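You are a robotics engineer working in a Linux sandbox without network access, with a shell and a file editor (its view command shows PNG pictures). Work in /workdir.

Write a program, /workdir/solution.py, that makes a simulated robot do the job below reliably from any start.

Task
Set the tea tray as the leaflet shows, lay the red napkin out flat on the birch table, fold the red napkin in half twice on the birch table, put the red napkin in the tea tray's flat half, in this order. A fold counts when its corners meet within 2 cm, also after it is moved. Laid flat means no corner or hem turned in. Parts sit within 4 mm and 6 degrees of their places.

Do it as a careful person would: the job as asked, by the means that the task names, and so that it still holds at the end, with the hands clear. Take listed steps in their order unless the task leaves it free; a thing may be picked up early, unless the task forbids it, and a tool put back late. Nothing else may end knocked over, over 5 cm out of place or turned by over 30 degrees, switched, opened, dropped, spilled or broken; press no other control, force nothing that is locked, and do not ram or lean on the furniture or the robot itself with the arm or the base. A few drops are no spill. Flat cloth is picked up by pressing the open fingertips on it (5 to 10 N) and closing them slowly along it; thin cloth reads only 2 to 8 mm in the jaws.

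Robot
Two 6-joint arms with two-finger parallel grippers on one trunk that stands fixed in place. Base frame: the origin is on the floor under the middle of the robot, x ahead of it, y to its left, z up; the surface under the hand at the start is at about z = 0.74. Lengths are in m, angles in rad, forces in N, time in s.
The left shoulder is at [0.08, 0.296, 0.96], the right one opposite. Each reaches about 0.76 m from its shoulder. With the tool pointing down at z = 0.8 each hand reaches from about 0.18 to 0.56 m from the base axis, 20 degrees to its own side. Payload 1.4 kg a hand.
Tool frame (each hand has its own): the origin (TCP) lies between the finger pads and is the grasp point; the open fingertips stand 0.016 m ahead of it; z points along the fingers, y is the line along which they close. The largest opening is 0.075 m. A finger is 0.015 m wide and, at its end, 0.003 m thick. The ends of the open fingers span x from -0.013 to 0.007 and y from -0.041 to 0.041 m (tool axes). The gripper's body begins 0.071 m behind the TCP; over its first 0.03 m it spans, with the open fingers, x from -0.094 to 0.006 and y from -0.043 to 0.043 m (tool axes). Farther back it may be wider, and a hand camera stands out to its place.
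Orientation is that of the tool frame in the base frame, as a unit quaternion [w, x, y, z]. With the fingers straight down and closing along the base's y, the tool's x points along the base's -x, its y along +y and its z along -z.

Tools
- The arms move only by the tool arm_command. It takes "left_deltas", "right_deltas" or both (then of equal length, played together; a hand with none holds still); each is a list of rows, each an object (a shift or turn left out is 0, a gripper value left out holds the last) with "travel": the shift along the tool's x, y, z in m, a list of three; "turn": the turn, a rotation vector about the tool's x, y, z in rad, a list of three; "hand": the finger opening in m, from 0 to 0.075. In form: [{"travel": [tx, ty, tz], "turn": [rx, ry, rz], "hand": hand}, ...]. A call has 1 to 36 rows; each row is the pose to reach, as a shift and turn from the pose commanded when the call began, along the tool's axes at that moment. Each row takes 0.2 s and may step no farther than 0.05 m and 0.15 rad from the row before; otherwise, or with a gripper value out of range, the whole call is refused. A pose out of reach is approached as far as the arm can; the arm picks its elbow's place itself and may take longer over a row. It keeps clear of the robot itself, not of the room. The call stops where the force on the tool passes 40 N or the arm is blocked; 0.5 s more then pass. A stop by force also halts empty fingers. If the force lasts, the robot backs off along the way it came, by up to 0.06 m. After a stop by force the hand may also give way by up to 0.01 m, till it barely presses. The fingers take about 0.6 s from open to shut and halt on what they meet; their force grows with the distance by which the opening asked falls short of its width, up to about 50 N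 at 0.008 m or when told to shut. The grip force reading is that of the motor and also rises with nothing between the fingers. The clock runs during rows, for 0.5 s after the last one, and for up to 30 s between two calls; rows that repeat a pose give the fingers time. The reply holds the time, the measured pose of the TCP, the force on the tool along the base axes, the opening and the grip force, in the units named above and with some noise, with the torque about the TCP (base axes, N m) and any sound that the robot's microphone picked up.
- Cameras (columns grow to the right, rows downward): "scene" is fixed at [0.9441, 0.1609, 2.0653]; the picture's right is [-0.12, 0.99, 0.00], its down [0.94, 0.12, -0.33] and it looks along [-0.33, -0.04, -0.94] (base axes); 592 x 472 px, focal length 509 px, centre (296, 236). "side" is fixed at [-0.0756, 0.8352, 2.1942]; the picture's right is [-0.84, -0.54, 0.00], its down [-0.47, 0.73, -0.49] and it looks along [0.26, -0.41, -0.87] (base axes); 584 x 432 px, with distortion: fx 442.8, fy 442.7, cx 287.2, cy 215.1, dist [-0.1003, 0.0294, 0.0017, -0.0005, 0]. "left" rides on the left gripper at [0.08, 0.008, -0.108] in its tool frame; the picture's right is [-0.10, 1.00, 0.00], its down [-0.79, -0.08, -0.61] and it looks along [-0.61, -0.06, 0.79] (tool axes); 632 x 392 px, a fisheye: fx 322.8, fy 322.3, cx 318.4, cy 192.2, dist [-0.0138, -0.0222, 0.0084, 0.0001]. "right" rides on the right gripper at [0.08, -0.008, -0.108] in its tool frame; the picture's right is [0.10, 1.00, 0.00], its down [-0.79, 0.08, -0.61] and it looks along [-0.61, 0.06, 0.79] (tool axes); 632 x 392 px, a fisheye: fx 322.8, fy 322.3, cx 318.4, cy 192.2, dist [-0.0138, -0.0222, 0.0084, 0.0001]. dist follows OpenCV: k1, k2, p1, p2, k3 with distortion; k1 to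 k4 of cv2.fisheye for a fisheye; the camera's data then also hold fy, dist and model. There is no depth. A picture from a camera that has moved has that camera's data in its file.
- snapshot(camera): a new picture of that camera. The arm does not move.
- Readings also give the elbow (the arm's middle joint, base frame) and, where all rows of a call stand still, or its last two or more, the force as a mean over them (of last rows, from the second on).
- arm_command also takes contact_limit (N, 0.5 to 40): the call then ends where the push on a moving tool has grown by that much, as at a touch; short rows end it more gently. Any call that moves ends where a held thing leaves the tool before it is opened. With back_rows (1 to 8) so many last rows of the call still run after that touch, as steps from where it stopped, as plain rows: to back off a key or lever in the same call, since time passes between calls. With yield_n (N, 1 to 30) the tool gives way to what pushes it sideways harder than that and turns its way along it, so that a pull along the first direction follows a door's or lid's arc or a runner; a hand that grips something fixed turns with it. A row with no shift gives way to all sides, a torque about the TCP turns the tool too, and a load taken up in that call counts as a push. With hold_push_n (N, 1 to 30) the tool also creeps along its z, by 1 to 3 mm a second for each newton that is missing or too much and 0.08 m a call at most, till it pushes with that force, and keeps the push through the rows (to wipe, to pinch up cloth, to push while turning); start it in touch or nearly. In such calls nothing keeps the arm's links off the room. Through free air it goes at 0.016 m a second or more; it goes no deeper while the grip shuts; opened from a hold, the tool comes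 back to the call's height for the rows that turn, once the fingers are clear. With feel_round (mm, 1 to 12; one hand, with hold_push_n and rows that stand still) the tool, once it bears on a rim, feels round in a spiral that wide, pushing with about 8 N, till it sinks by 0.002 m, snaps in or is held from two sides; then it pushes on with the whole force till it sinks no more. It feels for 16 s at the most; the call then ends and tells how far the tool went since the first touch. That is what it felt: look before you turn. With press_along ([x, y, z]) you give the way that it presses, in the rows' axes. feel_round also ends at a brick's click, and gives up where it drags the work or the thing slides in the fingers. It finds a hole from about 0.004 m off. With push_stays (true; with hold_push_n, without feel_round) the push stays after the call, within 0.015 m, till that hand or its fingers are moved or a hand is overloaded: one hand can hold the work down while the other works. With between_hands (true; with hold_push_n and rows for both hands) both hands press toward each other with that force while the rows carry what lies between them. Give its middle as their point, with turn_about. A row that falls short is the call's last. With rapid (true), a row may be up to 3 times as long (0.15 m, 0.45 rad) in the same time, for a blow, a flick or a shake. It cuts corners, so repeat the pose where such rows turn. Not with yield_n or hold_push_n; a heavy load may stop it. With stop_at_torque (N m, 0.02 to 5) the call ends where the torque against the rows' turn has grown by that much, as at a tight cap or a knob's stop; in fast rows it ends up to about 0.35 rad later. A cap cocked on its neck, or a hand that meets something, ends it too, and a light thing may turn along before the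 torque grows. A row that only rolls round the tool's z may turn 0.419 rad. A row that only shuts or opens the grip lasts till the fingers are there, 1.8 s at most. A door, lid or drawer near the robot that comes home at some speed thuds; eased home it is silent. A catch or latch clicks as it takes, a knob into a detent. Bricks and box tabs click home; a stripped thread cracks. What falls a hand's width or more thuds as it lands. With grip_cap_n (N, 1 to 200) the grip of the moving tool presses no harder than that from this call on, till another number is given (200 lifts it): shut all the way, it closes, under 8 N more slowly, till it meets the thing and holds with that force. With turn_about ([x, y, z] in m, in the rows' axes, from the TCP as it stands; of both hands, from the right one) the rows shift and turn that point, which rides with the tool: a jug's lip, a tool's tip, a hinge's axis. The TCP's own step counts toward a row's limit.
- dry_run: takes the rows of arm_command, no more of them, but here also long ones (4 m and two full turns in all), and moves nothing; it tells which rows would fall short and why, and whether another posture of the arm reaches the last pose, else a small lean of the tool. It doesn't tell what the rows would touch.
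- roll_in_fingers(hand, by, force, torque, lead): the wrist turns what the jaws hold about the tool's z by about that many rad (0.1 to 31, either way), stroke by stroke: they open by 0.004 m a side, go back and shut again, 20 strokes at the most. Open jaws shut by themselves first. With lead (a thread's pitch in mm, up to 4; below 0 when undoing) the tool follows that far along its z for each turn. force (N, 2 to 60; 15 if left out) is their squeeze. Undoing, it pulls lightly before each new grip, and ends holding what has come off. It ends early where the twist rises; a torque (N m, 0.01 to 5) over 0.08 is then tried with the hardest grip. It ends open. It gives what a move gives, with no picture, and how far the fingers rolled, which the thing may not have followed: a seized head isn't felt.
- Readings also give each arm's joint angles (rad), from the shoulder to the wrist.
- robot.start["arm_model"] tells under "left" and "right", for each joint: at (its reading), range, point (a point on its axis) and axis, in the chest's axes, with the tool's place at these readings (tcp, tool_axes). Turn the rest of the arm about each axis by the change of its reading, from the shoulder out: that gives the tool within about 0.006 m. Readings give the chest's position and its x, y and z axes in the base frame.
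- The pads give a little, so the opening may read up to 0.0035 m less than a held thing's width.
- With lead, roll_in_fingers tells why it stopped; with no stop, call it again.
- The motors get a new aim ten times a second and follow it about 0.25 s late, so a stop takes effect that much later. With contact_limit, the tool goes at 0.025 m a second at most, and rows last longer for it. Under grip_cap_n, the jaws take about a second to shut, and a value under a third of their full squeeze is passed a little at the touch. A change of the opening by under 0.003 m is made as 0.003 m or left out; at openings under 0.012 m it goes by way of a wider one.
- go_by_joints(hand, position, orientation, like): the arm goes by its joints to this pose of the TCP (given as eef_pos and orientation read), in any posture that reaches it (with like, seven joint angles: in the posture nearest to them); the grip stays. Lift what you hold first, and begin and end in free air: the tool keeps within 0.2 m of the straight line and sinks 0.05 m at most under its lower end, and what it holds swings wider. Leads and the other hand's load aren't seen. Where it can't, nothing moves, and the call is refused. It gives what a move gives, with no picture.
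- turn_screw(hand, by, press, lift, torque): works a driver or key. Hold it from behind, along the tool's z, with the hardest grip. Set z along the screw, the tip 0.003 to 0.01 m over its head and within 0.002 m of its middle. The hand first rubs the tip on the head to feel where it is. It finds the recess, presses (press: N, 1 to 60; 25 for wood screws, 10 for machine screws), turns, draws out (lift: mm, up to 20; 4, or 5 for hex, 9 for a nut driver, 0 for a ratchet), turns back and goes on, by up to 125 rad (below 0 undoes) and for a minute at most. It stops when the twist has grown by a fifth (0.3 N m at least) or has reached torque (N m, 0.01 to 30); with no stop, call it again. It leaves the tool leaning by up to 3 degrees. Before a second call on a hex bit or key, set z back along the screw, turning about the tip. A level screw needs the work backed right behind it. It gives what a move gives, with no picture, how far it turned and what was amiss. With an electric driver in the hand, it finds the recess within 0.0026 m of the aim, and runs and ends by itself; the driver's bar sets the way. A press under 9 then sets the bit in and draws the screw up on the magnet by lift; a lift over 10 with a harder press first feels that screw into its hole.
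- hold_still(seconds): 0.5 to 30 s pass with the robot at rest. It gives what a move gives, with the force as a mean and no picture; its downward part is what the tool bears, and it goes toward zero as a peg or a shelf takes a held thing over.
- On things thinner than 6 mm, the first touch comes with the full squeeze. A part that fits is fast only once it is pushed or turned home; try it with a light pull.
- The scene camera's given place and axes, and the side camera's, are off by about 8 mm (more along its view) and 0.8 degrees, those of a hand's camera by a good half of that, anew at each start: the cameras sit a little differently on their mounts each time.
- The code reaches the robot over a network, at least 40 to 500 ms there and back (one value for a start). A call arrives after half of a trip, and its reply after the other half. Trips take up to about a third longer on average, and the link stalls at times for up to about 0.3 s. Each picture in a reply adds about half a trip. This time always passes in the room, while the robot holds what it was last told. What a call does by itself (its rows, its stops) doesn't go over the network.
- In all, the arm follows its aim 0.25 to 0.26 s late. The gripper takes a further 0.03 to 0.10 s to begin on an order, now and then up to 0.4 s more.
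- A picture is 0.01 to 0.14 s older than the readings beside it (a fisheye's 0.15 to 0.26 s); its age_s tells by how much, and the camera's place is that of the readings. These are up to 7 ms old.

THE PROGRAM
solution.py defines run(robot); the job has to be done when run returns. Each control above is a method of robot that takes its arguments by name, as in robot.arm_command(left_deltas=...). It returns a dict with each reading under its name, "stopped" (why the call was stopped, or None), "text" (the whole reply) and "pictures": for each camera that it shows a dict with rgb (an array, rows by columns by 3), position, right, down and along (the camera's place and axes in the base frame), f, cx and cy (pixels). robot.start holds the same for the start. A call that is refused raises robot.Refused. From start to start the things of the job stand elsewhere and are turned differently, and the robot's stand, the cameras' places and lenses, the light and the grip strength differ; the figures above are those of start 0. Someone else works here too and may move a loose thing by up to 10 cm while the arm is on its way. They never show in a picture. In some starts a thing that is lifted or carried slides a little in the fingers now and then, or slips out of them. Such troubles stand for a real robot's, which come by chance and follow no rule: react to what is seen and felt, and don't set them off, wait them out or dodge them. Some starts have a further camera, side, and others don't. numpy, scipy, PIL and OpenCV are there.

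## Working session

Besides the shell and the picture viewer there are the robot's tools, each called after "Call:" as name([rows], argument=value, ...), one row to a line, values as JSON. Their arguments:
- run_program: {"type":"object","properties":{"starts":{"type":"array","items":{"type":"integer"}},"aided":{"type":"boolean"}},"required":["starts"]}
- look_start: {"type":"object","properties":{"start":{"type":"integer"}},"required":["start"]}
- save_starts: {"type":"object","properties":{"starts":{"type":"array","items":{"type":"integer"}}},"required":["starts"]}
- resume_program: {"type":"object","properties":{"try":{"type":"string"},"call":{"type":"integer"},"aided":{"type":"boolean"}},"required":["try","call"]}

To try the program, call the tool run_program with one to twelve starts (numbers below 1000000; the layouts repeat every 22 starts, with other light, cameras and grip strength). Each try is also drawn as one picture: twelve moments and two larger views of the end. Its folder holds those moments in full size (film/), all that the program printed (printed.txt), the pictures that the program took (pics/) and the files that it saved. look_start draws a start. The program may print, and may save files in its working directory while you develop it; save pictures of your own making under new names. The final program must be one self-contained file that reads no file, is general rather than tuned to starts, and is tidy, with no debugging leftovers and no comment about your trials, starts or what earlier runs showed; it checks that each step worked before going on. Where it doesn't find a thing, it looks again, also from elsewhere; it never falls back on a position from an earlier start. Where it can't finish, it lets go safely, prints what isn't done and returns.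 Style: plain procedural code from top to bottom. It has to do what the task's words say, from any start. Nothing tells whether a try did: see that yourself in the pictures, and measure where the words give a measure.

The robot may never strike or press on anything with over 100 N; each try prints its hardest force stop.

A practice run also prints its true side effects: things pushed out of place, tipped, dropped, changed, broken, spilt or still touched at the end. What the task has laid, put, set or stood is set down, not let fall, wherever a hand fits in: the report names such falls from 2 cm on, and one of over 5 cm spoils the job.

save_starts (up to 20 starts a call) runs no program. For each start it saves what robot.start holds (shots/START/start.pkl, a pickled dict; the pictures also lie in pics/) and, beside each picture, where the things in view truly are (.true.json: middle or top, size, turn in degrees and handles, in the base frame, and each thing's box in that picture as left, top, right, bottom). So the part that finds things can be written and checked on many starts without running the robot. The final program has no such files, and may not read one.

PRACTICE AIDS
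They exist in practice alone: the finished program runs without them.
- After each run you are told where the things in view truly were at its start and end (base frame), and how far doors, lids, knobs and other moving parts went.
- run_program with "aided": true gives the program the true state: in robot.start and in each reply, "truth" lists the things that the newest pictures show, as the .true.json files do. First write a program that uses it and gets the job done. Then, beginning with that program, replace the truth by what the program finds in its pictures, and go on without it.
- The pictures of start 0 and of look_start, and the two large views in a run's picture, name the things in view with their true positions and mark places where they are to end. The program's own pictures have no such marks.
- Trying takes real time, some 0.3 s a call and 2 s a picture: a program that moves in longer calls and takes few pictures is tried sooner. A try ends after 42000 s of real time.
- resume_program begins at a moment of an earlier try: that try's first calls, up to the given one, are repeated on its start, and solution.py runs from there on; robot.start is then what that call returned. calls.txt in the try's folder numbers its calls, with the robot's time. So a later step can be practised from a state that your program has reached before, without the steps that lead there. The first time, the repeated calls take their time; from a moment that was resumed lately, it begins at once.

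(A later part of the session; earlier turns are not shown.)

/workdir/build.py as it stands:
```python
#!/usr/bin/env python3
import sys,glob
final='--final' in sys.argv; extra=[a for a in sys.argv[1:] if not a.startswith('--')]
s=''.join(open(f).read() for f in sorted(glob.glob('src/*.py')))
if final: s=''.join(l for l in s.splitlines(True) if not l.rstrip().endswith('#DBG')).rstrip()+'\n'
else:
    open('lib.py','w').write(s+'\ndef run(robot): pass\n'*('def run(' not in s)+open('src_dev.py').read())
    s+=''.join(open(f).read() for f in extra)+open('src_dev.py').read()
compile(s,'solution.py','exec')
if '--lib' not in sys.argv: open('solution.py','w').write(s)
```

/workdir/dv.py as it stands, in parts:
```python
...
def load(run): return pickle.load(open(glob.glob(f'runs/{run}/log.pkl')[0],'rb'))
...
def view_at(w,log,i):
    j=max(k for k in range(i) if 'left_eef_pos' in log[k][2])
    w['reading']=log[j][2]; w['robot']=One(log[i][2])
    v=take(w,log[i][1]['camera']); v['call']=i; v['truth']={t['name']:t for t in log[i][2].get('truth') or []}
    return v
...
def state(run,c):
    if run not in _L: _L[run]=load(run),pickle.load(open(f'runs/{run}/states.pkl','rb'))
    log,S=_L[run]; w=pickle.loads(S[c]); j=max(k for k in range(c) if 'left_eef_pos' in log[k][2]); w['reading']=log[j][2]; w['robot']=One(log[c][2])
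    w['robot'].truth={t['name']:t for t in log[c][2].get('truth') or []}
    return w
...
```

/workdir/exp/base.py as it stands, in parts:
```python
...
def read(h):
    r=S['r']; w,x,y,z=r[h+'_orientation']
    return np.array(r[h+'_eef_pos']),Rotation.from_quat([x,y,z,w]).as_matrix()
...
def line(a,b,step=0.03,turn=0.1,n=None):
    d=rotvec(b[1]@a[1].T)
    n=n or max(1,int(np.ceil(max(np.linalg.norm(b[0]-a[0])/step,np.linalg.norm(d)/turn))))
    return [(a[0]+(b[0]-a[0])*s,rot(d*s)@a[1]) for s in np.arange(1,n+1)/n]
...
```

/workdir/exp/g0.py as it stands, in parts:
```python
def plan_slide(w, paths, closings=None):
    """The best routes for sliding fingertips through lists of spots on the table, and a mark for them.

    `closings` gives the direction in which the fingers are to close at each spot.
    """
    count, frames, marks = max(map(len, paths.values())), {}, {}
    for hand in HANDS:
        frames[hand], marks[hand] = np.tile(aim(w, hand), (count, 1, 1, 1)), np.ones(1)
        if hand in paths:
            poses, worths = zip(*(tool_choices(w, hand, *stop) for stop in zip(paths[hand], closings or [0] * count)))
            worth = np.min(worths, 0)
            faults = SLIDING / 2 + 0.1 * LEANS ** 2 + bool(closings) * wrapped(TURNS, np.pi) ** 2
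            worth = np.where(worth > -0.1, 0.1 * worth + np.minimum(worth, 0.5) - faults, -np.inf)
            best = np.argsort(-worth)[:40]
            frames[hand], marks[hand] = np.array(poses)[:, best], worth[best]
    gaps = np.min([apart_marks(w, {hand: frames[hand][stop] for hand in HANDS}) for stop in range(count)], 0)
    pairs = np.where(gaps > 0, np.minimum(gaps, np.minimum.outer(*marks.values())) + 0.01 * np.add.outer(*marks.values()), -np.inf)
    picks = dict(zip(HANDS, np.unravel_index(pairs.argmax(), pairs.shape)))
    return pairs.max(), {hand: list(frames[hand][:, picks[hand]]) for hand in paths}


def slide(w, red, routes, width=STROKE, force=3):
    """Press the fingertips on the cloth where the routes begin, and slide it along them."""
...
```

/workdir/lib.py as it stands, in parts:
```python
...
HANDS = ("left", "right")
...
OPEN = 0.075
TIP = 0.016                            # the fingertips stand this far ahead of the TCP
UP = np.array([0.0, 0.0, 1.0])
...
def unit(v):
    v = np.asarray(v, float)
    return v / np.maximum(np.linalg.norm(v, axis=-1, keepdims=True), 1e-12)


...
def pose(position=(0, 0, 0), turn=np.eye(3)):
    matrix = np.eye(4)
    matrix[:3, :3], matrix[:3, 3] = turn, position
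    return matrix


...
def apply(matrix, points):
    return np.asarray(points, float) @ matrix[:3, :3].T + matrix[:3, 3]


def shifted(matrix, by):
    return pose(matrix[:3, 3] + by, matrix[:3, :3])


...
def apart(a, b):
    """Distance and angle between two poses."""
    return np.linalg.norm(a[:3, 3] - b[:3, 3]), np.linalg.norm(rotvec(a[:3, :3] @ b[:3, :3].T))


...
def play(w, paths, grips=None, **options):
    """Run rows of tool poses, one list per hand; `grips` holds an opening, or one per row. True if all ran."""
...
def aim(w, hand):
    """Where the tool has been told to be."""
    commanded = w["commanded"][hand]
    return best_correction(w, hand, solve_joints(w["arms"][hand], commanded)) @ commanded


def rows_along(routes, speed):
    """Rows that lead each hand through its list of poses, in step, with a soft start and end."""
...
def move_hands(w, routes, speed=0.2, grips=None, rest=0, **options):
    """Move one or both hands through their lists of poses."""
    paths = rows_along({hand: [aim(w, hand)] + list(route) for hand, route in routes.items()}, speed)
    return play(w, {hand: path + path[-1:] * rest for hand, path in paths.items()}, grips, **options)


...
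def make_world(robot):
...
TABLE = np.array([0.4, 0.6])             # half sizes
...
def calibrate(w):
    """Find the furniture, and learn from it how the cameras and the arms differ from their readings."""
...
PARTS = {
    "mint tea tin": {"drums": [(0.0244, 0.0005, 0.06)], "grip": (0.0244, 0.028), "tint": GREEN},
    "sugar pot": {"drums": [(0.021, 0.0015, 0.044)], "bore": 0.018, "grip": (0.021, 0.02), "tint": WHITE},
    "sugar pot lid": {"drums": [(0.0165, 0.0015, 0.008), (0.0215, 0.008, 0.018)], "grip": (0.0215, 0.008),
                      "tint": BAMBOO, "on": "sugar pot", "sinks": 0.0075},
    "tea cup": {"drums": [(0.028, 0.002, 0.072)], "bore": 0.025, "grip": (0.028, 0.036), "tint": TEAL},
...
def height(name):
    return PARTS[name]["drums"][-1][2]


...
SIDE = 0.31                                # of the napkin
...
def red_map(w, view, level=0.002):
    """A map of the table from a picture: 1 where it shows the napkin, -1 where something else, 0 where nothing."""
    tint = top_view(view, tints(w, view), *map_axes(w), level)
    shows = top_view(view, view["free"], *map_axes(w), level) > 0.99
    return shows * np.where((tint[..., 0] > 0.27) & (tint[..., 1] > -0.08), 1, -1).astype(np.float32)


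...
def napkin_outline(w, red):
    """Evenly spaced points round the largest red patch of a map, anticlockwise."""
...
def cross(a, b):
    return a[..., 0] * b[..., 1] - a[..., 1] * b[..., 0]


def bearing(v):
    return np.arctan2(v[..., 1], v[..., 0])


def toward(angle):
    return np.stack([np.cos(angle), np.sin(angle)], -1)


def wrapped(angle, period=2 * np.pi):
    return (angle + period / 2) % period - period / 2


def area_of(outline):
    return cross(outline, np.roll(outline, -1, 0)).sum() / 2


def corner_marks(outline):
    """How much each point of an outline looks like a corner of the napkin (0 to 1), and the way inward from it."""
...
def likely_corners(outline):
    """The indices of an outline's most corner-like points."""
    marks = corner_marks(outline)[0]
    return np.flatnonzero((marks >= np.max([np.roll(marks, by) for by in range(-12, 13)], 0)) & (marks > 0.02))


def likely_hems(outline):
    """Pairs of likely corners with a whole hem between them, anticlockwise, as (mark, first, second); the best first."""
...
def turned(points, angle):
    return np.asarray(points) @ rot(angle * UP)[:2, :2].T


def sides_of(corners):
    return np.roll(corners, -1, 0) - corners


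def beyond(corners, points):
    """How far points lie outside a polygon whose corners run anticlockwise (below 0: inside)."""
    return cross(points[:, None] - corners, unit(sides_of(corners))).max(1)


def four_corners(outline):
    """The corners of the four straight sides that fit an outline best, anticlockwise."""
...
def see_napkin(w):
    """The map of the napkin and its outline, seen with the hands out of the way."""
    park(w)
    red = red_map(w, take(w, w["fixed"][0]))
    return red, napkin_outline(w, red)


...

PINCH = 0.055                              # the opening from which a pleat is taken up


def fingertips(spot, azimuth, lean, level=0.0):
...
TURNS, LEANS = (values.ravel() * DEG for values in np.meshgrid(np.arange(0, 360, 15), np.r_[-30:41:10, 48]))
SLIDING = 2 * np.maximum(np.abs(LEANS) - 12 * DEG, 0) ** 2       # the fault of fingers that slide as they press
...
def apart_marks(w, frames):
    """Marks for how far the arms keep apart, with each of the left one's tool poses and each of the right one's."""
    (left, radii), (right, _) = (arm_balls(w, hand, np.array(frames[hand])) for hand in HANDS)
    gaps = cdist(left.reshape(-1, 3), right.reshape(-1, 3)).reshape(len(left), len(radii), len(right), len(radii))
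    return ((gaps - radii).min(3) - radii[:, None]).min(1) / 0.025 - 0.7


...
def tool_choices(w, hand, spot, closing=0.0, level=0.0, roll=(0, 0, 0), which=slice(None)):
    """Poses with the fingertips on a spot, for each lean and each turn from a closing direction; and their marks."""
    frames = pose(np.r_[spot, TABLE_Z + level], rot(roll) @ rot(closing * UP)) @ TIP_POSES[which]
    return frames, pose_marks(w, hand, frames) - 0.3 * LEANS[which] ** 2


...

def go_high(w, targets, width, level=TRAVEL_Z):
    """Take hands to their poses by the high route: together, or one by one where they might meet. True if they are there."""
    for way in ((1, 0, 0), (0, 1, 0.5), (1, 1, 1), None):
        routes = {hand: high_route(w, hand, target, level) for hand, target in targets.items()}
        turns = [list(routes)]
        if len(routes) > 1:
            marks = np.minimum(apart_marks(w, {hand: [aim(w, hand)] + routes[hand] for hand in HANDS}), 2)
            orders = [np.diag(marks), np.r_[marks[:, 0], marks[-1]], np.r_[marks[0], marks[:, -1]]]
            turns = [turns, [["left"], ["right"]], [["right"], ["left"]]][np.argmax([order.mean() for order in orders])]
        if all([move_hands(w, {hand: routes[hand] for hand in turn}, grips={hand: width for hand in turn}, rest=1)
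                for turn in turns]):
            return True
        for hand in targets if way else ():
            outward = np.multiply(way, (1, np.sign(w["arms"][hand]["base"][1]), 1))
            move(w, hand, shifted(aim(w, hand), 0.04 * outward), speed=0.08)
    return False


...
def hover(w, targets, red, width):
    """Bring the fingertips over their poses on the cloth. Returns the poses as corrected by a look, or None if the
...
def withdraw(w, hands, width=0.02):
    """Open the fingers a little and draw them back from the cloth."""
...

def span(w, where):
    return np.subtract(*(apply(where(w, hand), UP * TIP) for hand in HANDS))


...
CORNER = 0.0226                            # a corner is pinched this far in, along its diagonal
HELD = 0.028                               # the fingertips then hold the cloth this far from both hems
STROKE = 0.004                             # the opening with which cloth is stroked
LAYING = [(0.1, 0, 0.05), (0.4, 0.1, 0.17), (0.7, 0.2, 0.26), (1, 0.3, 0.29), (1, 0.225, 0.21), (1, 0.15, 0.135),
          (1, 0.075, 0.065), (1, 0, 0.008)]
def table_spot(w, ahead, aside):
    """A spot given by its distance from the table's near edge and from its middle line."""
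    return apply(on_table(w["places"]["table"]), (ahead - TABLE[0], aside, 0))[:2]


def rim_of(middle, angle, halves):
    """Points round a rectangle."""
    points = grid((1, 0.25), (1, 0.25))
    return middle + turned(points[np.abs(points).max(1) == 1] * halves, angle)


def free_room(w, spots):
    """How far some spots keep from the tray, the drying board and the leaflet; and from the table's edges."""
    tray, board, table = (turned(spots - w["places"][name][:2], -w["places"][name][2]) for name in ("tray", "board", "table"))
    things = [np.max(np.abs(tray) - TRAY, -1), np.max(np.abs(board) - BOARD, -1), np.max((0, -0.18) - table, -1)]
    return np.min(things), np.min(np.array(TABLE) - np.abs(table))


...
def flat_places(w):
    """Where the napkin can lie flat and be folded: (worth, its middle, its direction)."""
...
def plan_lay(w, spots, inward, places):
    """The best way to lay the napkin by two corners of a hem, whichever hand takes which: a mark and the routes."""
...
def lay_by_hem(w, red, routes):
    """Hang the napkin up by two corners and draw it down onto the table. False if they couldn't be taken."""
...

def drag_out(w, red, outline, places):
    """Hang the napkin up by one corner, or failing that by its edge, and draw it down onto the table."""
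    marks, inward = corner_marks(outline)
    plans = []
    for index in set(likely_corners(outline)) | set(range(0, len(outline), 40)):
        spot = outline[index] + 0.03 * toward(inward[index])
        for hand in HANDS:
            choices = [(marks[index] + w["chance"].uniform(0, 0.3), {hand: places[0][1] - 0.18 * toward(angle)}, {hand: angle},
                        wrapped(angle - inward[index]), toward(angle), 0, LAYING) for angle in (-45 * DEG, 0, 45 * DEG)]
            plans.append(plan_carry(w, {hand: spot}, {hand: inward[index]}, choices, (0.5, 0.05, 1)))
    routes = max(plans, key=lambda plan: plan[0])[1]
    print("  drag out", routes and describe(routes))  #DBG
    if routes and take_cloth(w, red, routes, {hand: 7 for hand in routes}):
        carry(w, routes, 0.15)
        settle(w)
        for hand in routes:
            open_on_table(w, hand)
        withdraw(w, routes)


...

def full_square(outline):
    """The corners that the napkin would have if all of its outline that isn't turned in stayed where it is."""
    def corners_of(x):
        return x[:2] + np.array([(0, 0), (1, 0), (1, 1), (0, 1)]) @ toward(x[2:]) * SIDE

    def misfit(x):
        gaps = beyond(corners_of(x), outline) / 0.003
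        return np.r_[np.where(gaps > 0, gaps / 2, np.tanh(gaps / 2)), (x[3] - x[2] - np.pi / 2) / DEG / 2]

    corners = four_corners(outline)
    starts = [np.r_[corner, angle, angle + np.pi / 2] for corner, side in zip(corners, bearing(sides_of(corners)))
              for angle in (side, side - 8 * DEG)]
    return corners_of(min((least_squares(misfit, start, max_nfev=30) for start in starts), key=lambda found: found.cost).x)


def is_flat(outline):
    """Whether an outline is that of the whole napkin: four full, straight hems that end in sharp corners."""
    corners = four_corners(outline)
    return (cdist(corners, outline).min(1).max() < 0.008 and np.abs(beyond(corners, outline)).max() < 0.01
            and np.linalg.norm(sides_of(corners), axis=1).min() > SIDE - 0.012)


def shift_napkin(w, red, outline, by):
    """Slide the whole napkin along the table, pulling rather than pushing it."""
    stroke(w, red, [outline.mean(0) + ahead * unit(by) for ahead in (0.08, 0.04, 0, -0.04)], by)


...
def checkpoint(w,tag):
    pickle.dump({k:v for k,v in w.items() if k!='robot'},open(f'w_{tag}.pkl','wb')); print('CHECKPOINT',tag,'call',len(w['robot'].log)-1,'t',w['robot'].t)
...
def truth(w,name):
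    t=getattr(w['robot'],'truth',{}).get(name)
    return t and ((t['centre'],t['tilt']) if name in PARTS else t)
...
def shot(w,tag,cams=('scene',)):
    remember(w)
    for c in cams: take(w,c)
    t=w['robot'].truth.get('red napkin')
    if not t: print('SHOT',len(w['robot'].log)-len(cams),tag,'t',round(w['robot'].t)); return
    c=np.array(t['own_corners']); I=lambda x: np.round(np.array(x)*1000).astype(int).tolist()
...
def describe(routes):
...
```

View /workdir/v/a.png

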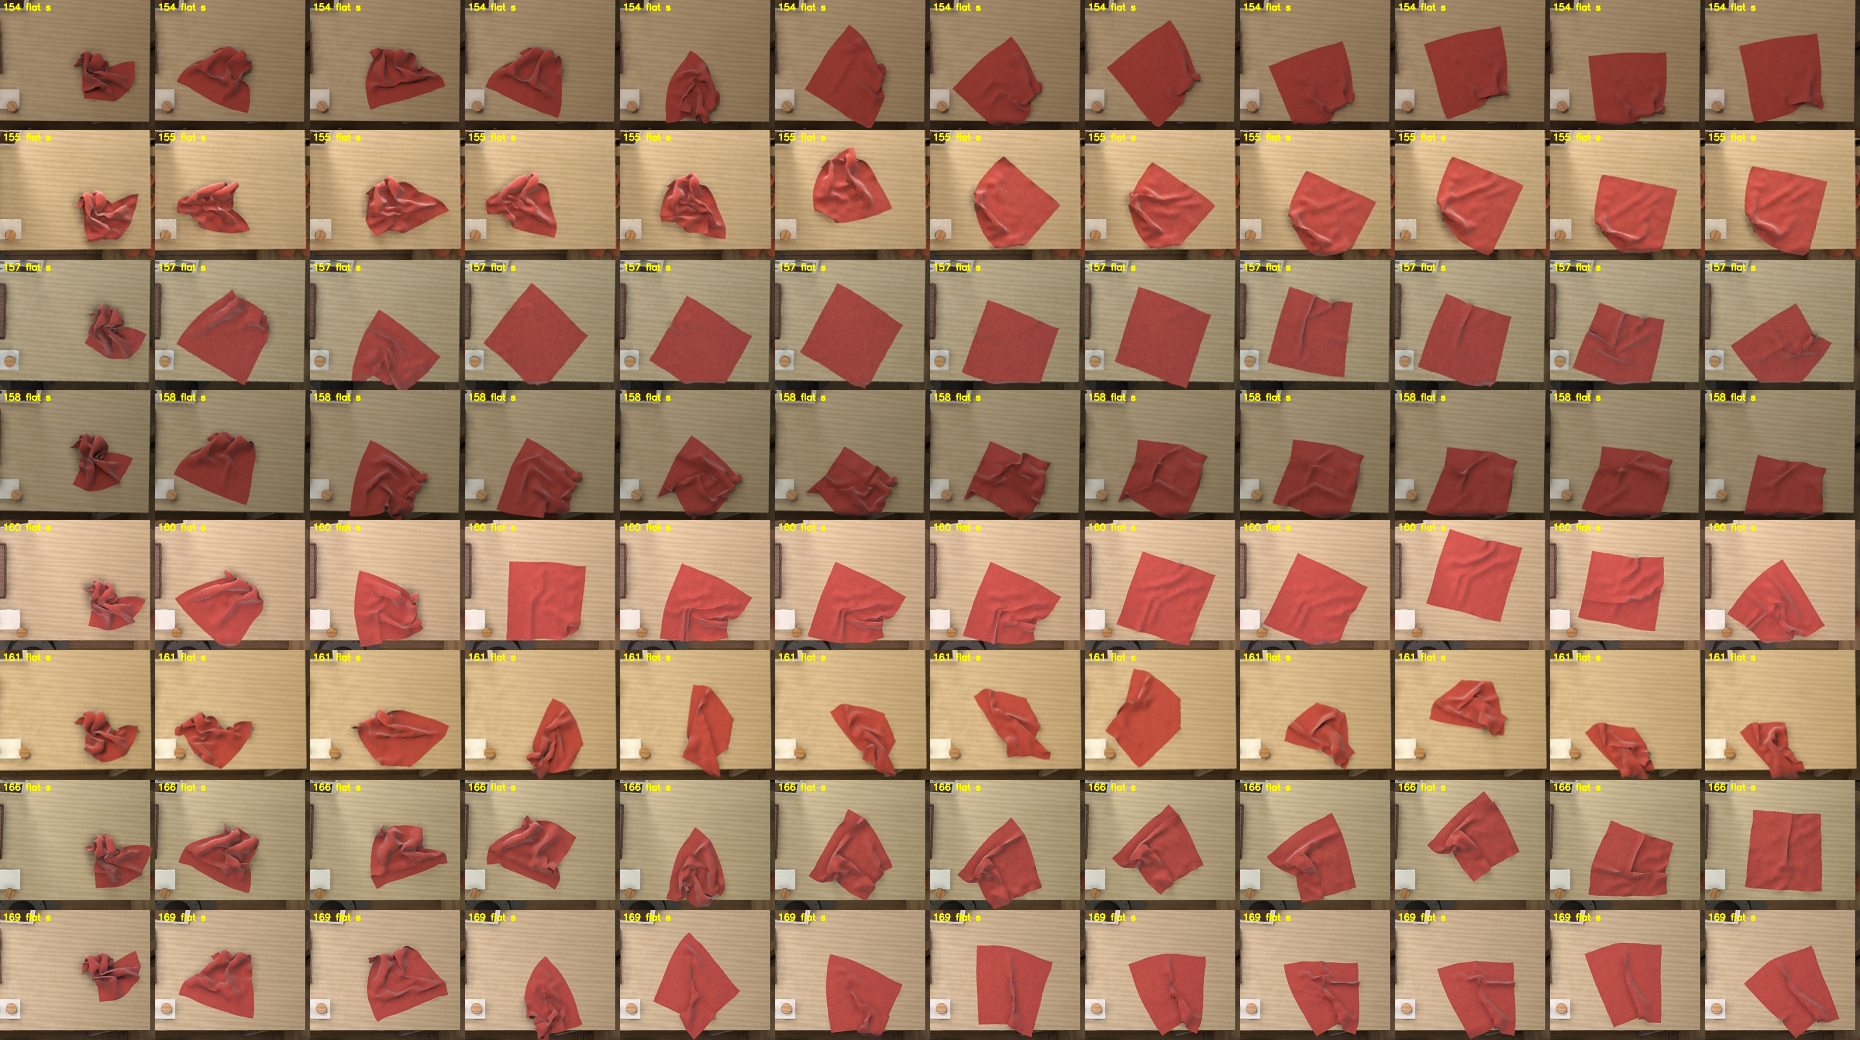

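```bash
cd /workdir && python3 - <<'EOF'
import re
f=open('src/f_hands.py').read()
f=f.replace('''def go_high(w, targets''','''def plan_slide(w, paths, closings=None):
    """The best routes for sliding fingertips through lists of spots on the table, and a mark for them.

    `closings` gives the direction in which the fingers are to close at each spot.
    """
    count, frames, marks = max(map(len, paths.values())), {}, {}
    faults = SLIDING / 2 + 0.1 * LEANS ** 2 + bool(closings) * wrapped(TURNS, np.pi) ** 2
    for hand in HANDS:
        frames[hand], marks[hand] = np.tile(aim(w, hand), (count, 1, 1, 1)), np.ones(1)
        if hand in paths:
            poses, worths = zip(*(tool_choices(w, hand, *stop) for stop in zip(paths[hand], closings or [0] * count)))
            worth = np.min(worths, 0)
            worth = np.where(worth > -0.1, 0.1 * worth + np.minimum(worth, 0.5) - faults, -np.inf)
            best = np.argsort(-worth)[:60]
            frames[hand], marks[hand] = np.array(poses)[:, best], worth[best]
    gaps = np.min([apart_marks(w, {hand: frames[hand][stop] for hand in HANDS}) for stop in range(count)], 0)
    pairs = np.minimum(np.where(gaps > 0, gaps, -np.inf), np.minimum.outer(*marks.values())) + 0.01 * np.add.outer(*marks.values())
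    picks = dict(zip(HANDS, np.unravel_index(pairs.argmax(), pairs.shape)))
    return pairs.max(), {hand: list(frames[hand][:, picks[hand]]) for hand in paths}


def go_high(w, targets''')
f=f.replace('''def span(w, where):''','''def slide(w, red, options, closings=None):
    """Press fingertips on the cloth and slide it along the table. Of the `options`, each a list of spots per hand,
    an early one that is well within reach is taken. With `closings` the fingers are open. True if it was done."""
    plans = [plan_slide(w, paths, closings) for paths in options]
    mark, routes = plans[np.argmax([plan[0] - 0.03 * rank for rank, plan in enumerate(plans)])]
    print("  slide", round(mark, 2), describe(routes), {h[0]: np.round(table_coords(w, [apply(p, UP * TIP)[:2] for p in r]), 2).tolist() for h, r in routes.items()})  #DBG
    width = OPEN if closings else STROKE
    targets = mark > -np.inf and hover(w, {hand: route[0] for hand, route in routes.items()}, red, width)
    if not targets or not move_hands(w, {hand: [shifted(targets[hand], 0.006 * UP)] for hand in routes}, 0.04):
        return False
    for hand, route in routes.items():
        lagging = route[:-1] + [shifted(route[-1], 0.01 * unit(route[-1][:3, 3] - route[-2][:3, 3]))]
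        routes[hand] = [shifted(step, (aim(w, hand) - route[0])[:3, 3]) for step in lagging]
    length = sum(max(apart(*route[leg:leg + 2])[0] for route in routes.values()) for leg in range(len(lagging) - 1))
    paths = rows_along(routes, max(0.04, length / 5))
    done = play(w, {hand: routes[hand][:1] * 7 + path[:29] for hand, path in paths.items()}, hold_push_n=3)
    withdraw(w, list(routes), width)
    return done


def span(w, where):''')
f=f.replace('''PINCH = 0.055                              # the opening from which a pleat is taken up
''','''PINCH = 0.055                              # the opening from which a pleat is taken up
STROKE = 0.004                             # the opening with which cloth is stroked
''')
open('src/f_hands.py','w').write(f)
g=open('src/g_lay.py').read()
g=g.replace('STROKE = 0.004                             # the opening with which cloth is stroked\n','MIDDLE = -0.285                            # the napkin is worked on this far from the table\'s middle line\n')
g=g.replace('''def rim_of(''','''def table_coords(w, spots):
    """The distances of spots from the table's near edge and from its middle line."""
    return turned(np.asarray(spots) - w["places"]["table"][:2], -w["places"]["table"][2]) + (TABLE[0], 0)


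def rim_of(''')
a=g.index('def drag_out'); b=g.index('def full_square')
g=g[:a]+g[b:]
a=g.index('def shift_napkin')
g=g[:a]+'''def near_side(w, outline):
    """The left and the right end of the side that is nearest to the robot."""
    points = full_square(outline) if area_of(outline) > 0.75 * SIDE ** 2 else outline
    ahead, aside = table_coords(w, points).T
    return np.array([points[np.argmax(side * aside - 1.2 * ahead)] for side in (1, -1)])


def spread(w, red, outline):
    """Draw a heap out by the near corner on its roomier side."""
    marks, inward = corner_marks(outline)
    ahead, aside = table_coords(w, outline).T
    side = np.sign(MIDDLE - aside.mean())
    corner = max(likely_corners(outline), key=lambda index: marks[index] + 8 * (side * aside[index] - ahead[index]))
    path = [outline[corner] + 0.028 * toward(inward[corner]), table_spot(w, 0.075, MIDDLE - 0.025 + 0.17 * side)]
    slide(w, red, [{hand: path} for hand in HANDS])


def push_over_edge(w, red, outline, depth, back):
    """With a hand near each side, `depth` behind the near hem, stretch the napkin and slide that hem over the table's
    edge, where what is turned under falls open. With `back`, draw it up again."""
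    ends, options = near_side(w, outline), []
    along = unit(ends[0] - ends[1])
    behind, aside = cross(outline - ends.mean(0), along), (outline - ends.mean(0)) @ along
    for depth in depth - np.array([0, 0.02, 0.04]):
        sides = aside[np.abs(behind - min(depth, 0.7 * behind.max())) < 0.004]
        sides = np.array([sides.max() - 0.04, sides.min() + 0.04])
        stretch = np.clip(0.12 - (sides[0] - sides[1]) / 2, 0.005, 0.03)
        options.append({hand: [ends.mean(0) + side * along + depth * turned(along, -np.pi / 2)]
                        + [table_spot(w, ahead, MIDDLE + side + sign * stretch) for ahead in [0.03] + back * [depth + 0.04]]
                        for hand, side, sign in zip(HANDS, sides, (1, -1))})
    return slide(w, red, options)


def draw_up(w, red, outline, dip):
    """Take the napkin near its far side, let it down over the table's edge by `dip` more, and draw it up onto the table."""
    ahead, aside = table_coords(w, outline).T
    far = ahead[np.abs(aside - aside.mean()) < 0.045]
    far, corners = far[far > ahead.mean()].min(), four_corners(outline)
    askew = wrapped(bearing(sides_of(corners)[np.argmax((corners + sides_of(corners) / 2)[:, 0])]), np.pi / 2)
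    askew *= area_of(outline) > 0.7 * SIDE ** 2
    paths = [[table_spot(w, far - inset, aside.mean()), table_spot(w, max(0.04, far - inset - dip), aside.mean()),
              table_spot(w, min(SIDE + 0.03, far + 0.1) - inset, MIDDLE)] for inset in (0.055, 0.08, 0.105)]
    slide(w, red, [{"right": path} for path in paths], [np.pi / 2 + askew, np.pi / 2, np.pi / 2])


def stroke_out(w, red, outline, corner):
    """Stroke the napkin out toward a place that it doesn't reach: that draws out pleats and what is turned over."""
    nearest = outline[np.linalg.norm(outline - corner, axis=1).argmin()]
    way = unit(corner - nearest + 0.02 * unit(corner - outline.mean(0)))
    ends = [nearest + far * way for far in np.arange(0, min(0.07, 1.3 * np.linalg.norm(corner - nearest)), 0.005)]
    end = [end for end in ends if min(free_room(w, end[None])) > 0.02][-1:]
    if end:
        slide(w, red, [{hand: [nearest - inset * way] + end} for inset in (0.014, 0.03) for hand in HANDS])


def lay_by_best_hem(w, red, outline, places, inset):
    """Lay the napkin by one of the hems that its outline suggests. False if none could be taken."""
    inward, best = corner_marks(outline)[1], (-np.inf, None)
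    for mark, *ends in likely_hems(outline)[:4]:
        worth, routes = plan_lay(w, outline[ends] + inset * toward(inward[ends]), inward[ends], places)
        print("  hem", round(mark, 2), np.round(table_coords(w, outline[ends]), 2).tolist(), round(worth, 2), routes and describe(routes))  #DBG
        if routes:
            best = max(best, (max(worth - places[0][0], -1) + 4 * mark, routes), key=lambda plan: plan[0])
    return bool(best[1]) and lay_by_hem(w, red, best[1])


def lay_flat(w):
    """Lay the napkin out till it is flat. Returns its map and its corners."""
    done = []
    for _ in range(16):
        red, outline = see_napkin(w)
        area, square = area_of(outline) / SIDE ** 2, full_square(outline)
        square = square[np.argsort(square[:, 0])]
        lacks = cdist(square, outline).min(1)
        since = done[len(done) - done[::-1].index("lay"):] if "lay" in done else done
        shot(w, "flat", w["fixed"][:1]); checkpoint(w, "flat%d" % _); corners = four_corners(outline)  #DBG
        print("FLAT", done[-1:], round(area, 3), np.round(np.linalg.norm(sides_of(corners), axis=1) * 1000), np.round(cdist(corners, outline).min(1) * 1000), round(np.abs(beyond(corners, outline)).max() * 1000), "lacks", np.round(lacks * 1000))  #DBG
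        if done[-1:] == ["push"] or done[-1:] != ["spread"] and table_coords(w, outline)[:, 0].min() < 0.004:
            draw_up(w, red, outline, (done[-1:] == ["push"]) * (0.07 + 0.05 * (since.count("push") > 1)))
            done.append("draw")
        elif is_flat(outline):
            return red, four_corners(outline)
        elif area < 0.42 and "spread" not in since[-2:]:
            spread(w, red, outline)
            done.append("spread")
        elif area > 0.75 and lacks[2:].max() < 0.016 and since.count("push") < 2:
            if lacks.max() > 0.045 and "stroke" not in since[-2:]:
                stroke_out(w, red, outline, square[lacks.argmax()])
                done.append("stroke")
            else:
                push_over_edge(w, red, outline, 0.085, False)
                done.append("push")
        elif done[-1:] in (["comb"], ["draw"]):
            done.append("lay" if lay_by_best_hem(w, red, outline, flat_places(w), CORNER + 0.005 * ("miss" in since)) else "miss")
        else:
            push_over_edge(w, red, outline, 0.12, True)
            done.append("comb")
'''
open('src/g_lay.py','w').write(g)
EOF
cat > exp/f2.py <<'EOF'
def begin(robot):
    w=make_world(robot); views=calibrate(w)
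    for n in PARTS:
        t=robot.truth.get(n)
        if t: w['parts'][n]=pose(np.array(t['centre'])-UP*height(n)/2+np.r_[w['places']['table'][:2]-robot.truth['birch table']['top'][:2],0])
    return w
def run(robot):
    w=begin(robot); r=lay_flat(w); print('RESULT',bool(r)); checkpoint(w,'flat')
EOF
./build.py exp/f2.py && cat > t41.py <<'EOF'
from dv import *
import lib,sys,time
lib.hover=lambda *a: None
for s in (154,155,157,160,161,166):
    run=f'041_start{s}'; log=load(run); 
    for c in (34,50):
        w=state(run,c); v=view_at(w,log,c); red=red_map(w,v); o=napkin_outline(w,red); t=time.time()
        if c==34: spread(w,red,o)
        else: push_over_edge(w,red,o,.12,True); draw_up(w,red,o,.07)
    print(time.time()-t)
EOF
python3 t41.py
```

```text
  slide 0.62 {'r': [(60, 0), (60, 0)]} {'r': [[0.11, -0.36], [0.08, -0.14]]}
  slide 0.61 {'l': [(-75, 0), (-75, 0)], 'r': [(-60, 10), (-60, 10)]} {'l': [[0.15, -0.21], [0.03, -0.16], [0.14, -0.16]], 'r': [[0.1, -0.38], [0.03, -0.4], [0.14, -0.4]]}
  slide 0.61 {'r': [(0, 10), (0, 10)]} {'r': [[0.2, -0.29], [0.13, -0.29], [0.29, -0.28]]}
0.2999441623687744
  slide 0.62 {'r': [(60, 0), (60, 0)]} {'r': [[0.06, -0.36], [0.08, -0.14]]}
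  slide 0.58 {'l': [(0, 20), (0, 20)], 'r': [(-15, 0), (-15, 0)]} {'l': [[0.14, -0.19], [0.04, -0.17], [0.13, -0.17]], 'r': [[0.13, -0.31], [0.03, -0.35], [0.12, -0.35]]}
  slide 0.58 {'r': [(0, 20), (0, 20)]} {'r': [[0.16, -0.27], [0.09, -0.27], [0.26, -0.29]]}
0.3062252998352051
  slide 0.62 {'r': [(60, 0), (60, 0)]} {'r': [[0.16, -0.37], [0.07, -0.14]]}
  slide 0.59 {'l': [(60, 10), (60, 10)], 'r': [(-75, 0), (-75, 0)]} {'l': [[0.15, -0.21], [0.03, -0.17], [0.16, -0.17]], 'r': [[0.08, -0.4], [0.03, -0.4], [0.16, -0.4]]}
  slide 0.62 {'r': [(-19, 0), (0, 0)]} {'r': [[0.23, -0.31], [0.16, -0.31], [0.28, -0.29]]}
0.4431467056274414
  slide 0.62 {'r': [(-60, 0), (-60, 0)]} {'r': [[0.08, -0.38], [0.08, -0.14]]}
  slide 0.61 {'l': [(-150, 10), (-150, 10)], 'r': [(30, 0), (30, 0)]} {'l': [[0.15, -0.21], [0.04, -0.17], [0.15, -0.17]], 'r': [[0.1, -0.39], [0.03, -0.41], [0.14, -0.41]]}
  slide 0.55 {'r': [(0, 20), (0, 20)]} {'r': [[0.17, -0.3], [0.1, -0.3], [0.27, -0.28]]}
0.32805323600769043
  slide 0.62 {'r': [(-255, 0), (-255, 0)]} {'r': [[0.18, -0.33], [0.08, -0.14]]}
  slide 0.48 {'l': [(-30, 30), (-30, 30)], 'r': [(30, 0), (30, 0)]} {'l': [[0.12, -0.17], [0.04, -0.15], [0.13, -0.15]], 'r': [[0.07, -0.36], [0.03, -0.39], [0.12, -0.39]]}
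  slide 0.58 {'r': [(0, 20), (0, 20)]} {'r': [[0.11, -0.27], [0.05, -0.27], [0.21, -0.29]]}
0.3096957206726074
  slide 0.62 {'r': [(60, 0), (60, 0)]} {'r': [[0.07, -0.4], [0.08, -0.14]]}
  slide 0.61 {'l': [(-150, 0), (-150, 0)], 'r': [(-60, 0), (-60, 0)]} {'l': [[0.15, -0.2], [0.03, -0.17], [0.14, -0.17]], 'r': [[0.09, -0.4], [0.03, -0.41], [0.14, -0.41]]}
  slide 0.61 {'r': [(0, 10), (0, 10)]} {'r': [[0.17, -0.31], [0.1, -0.31], [0.27, -0.29]]}
0.30608534812927246
```

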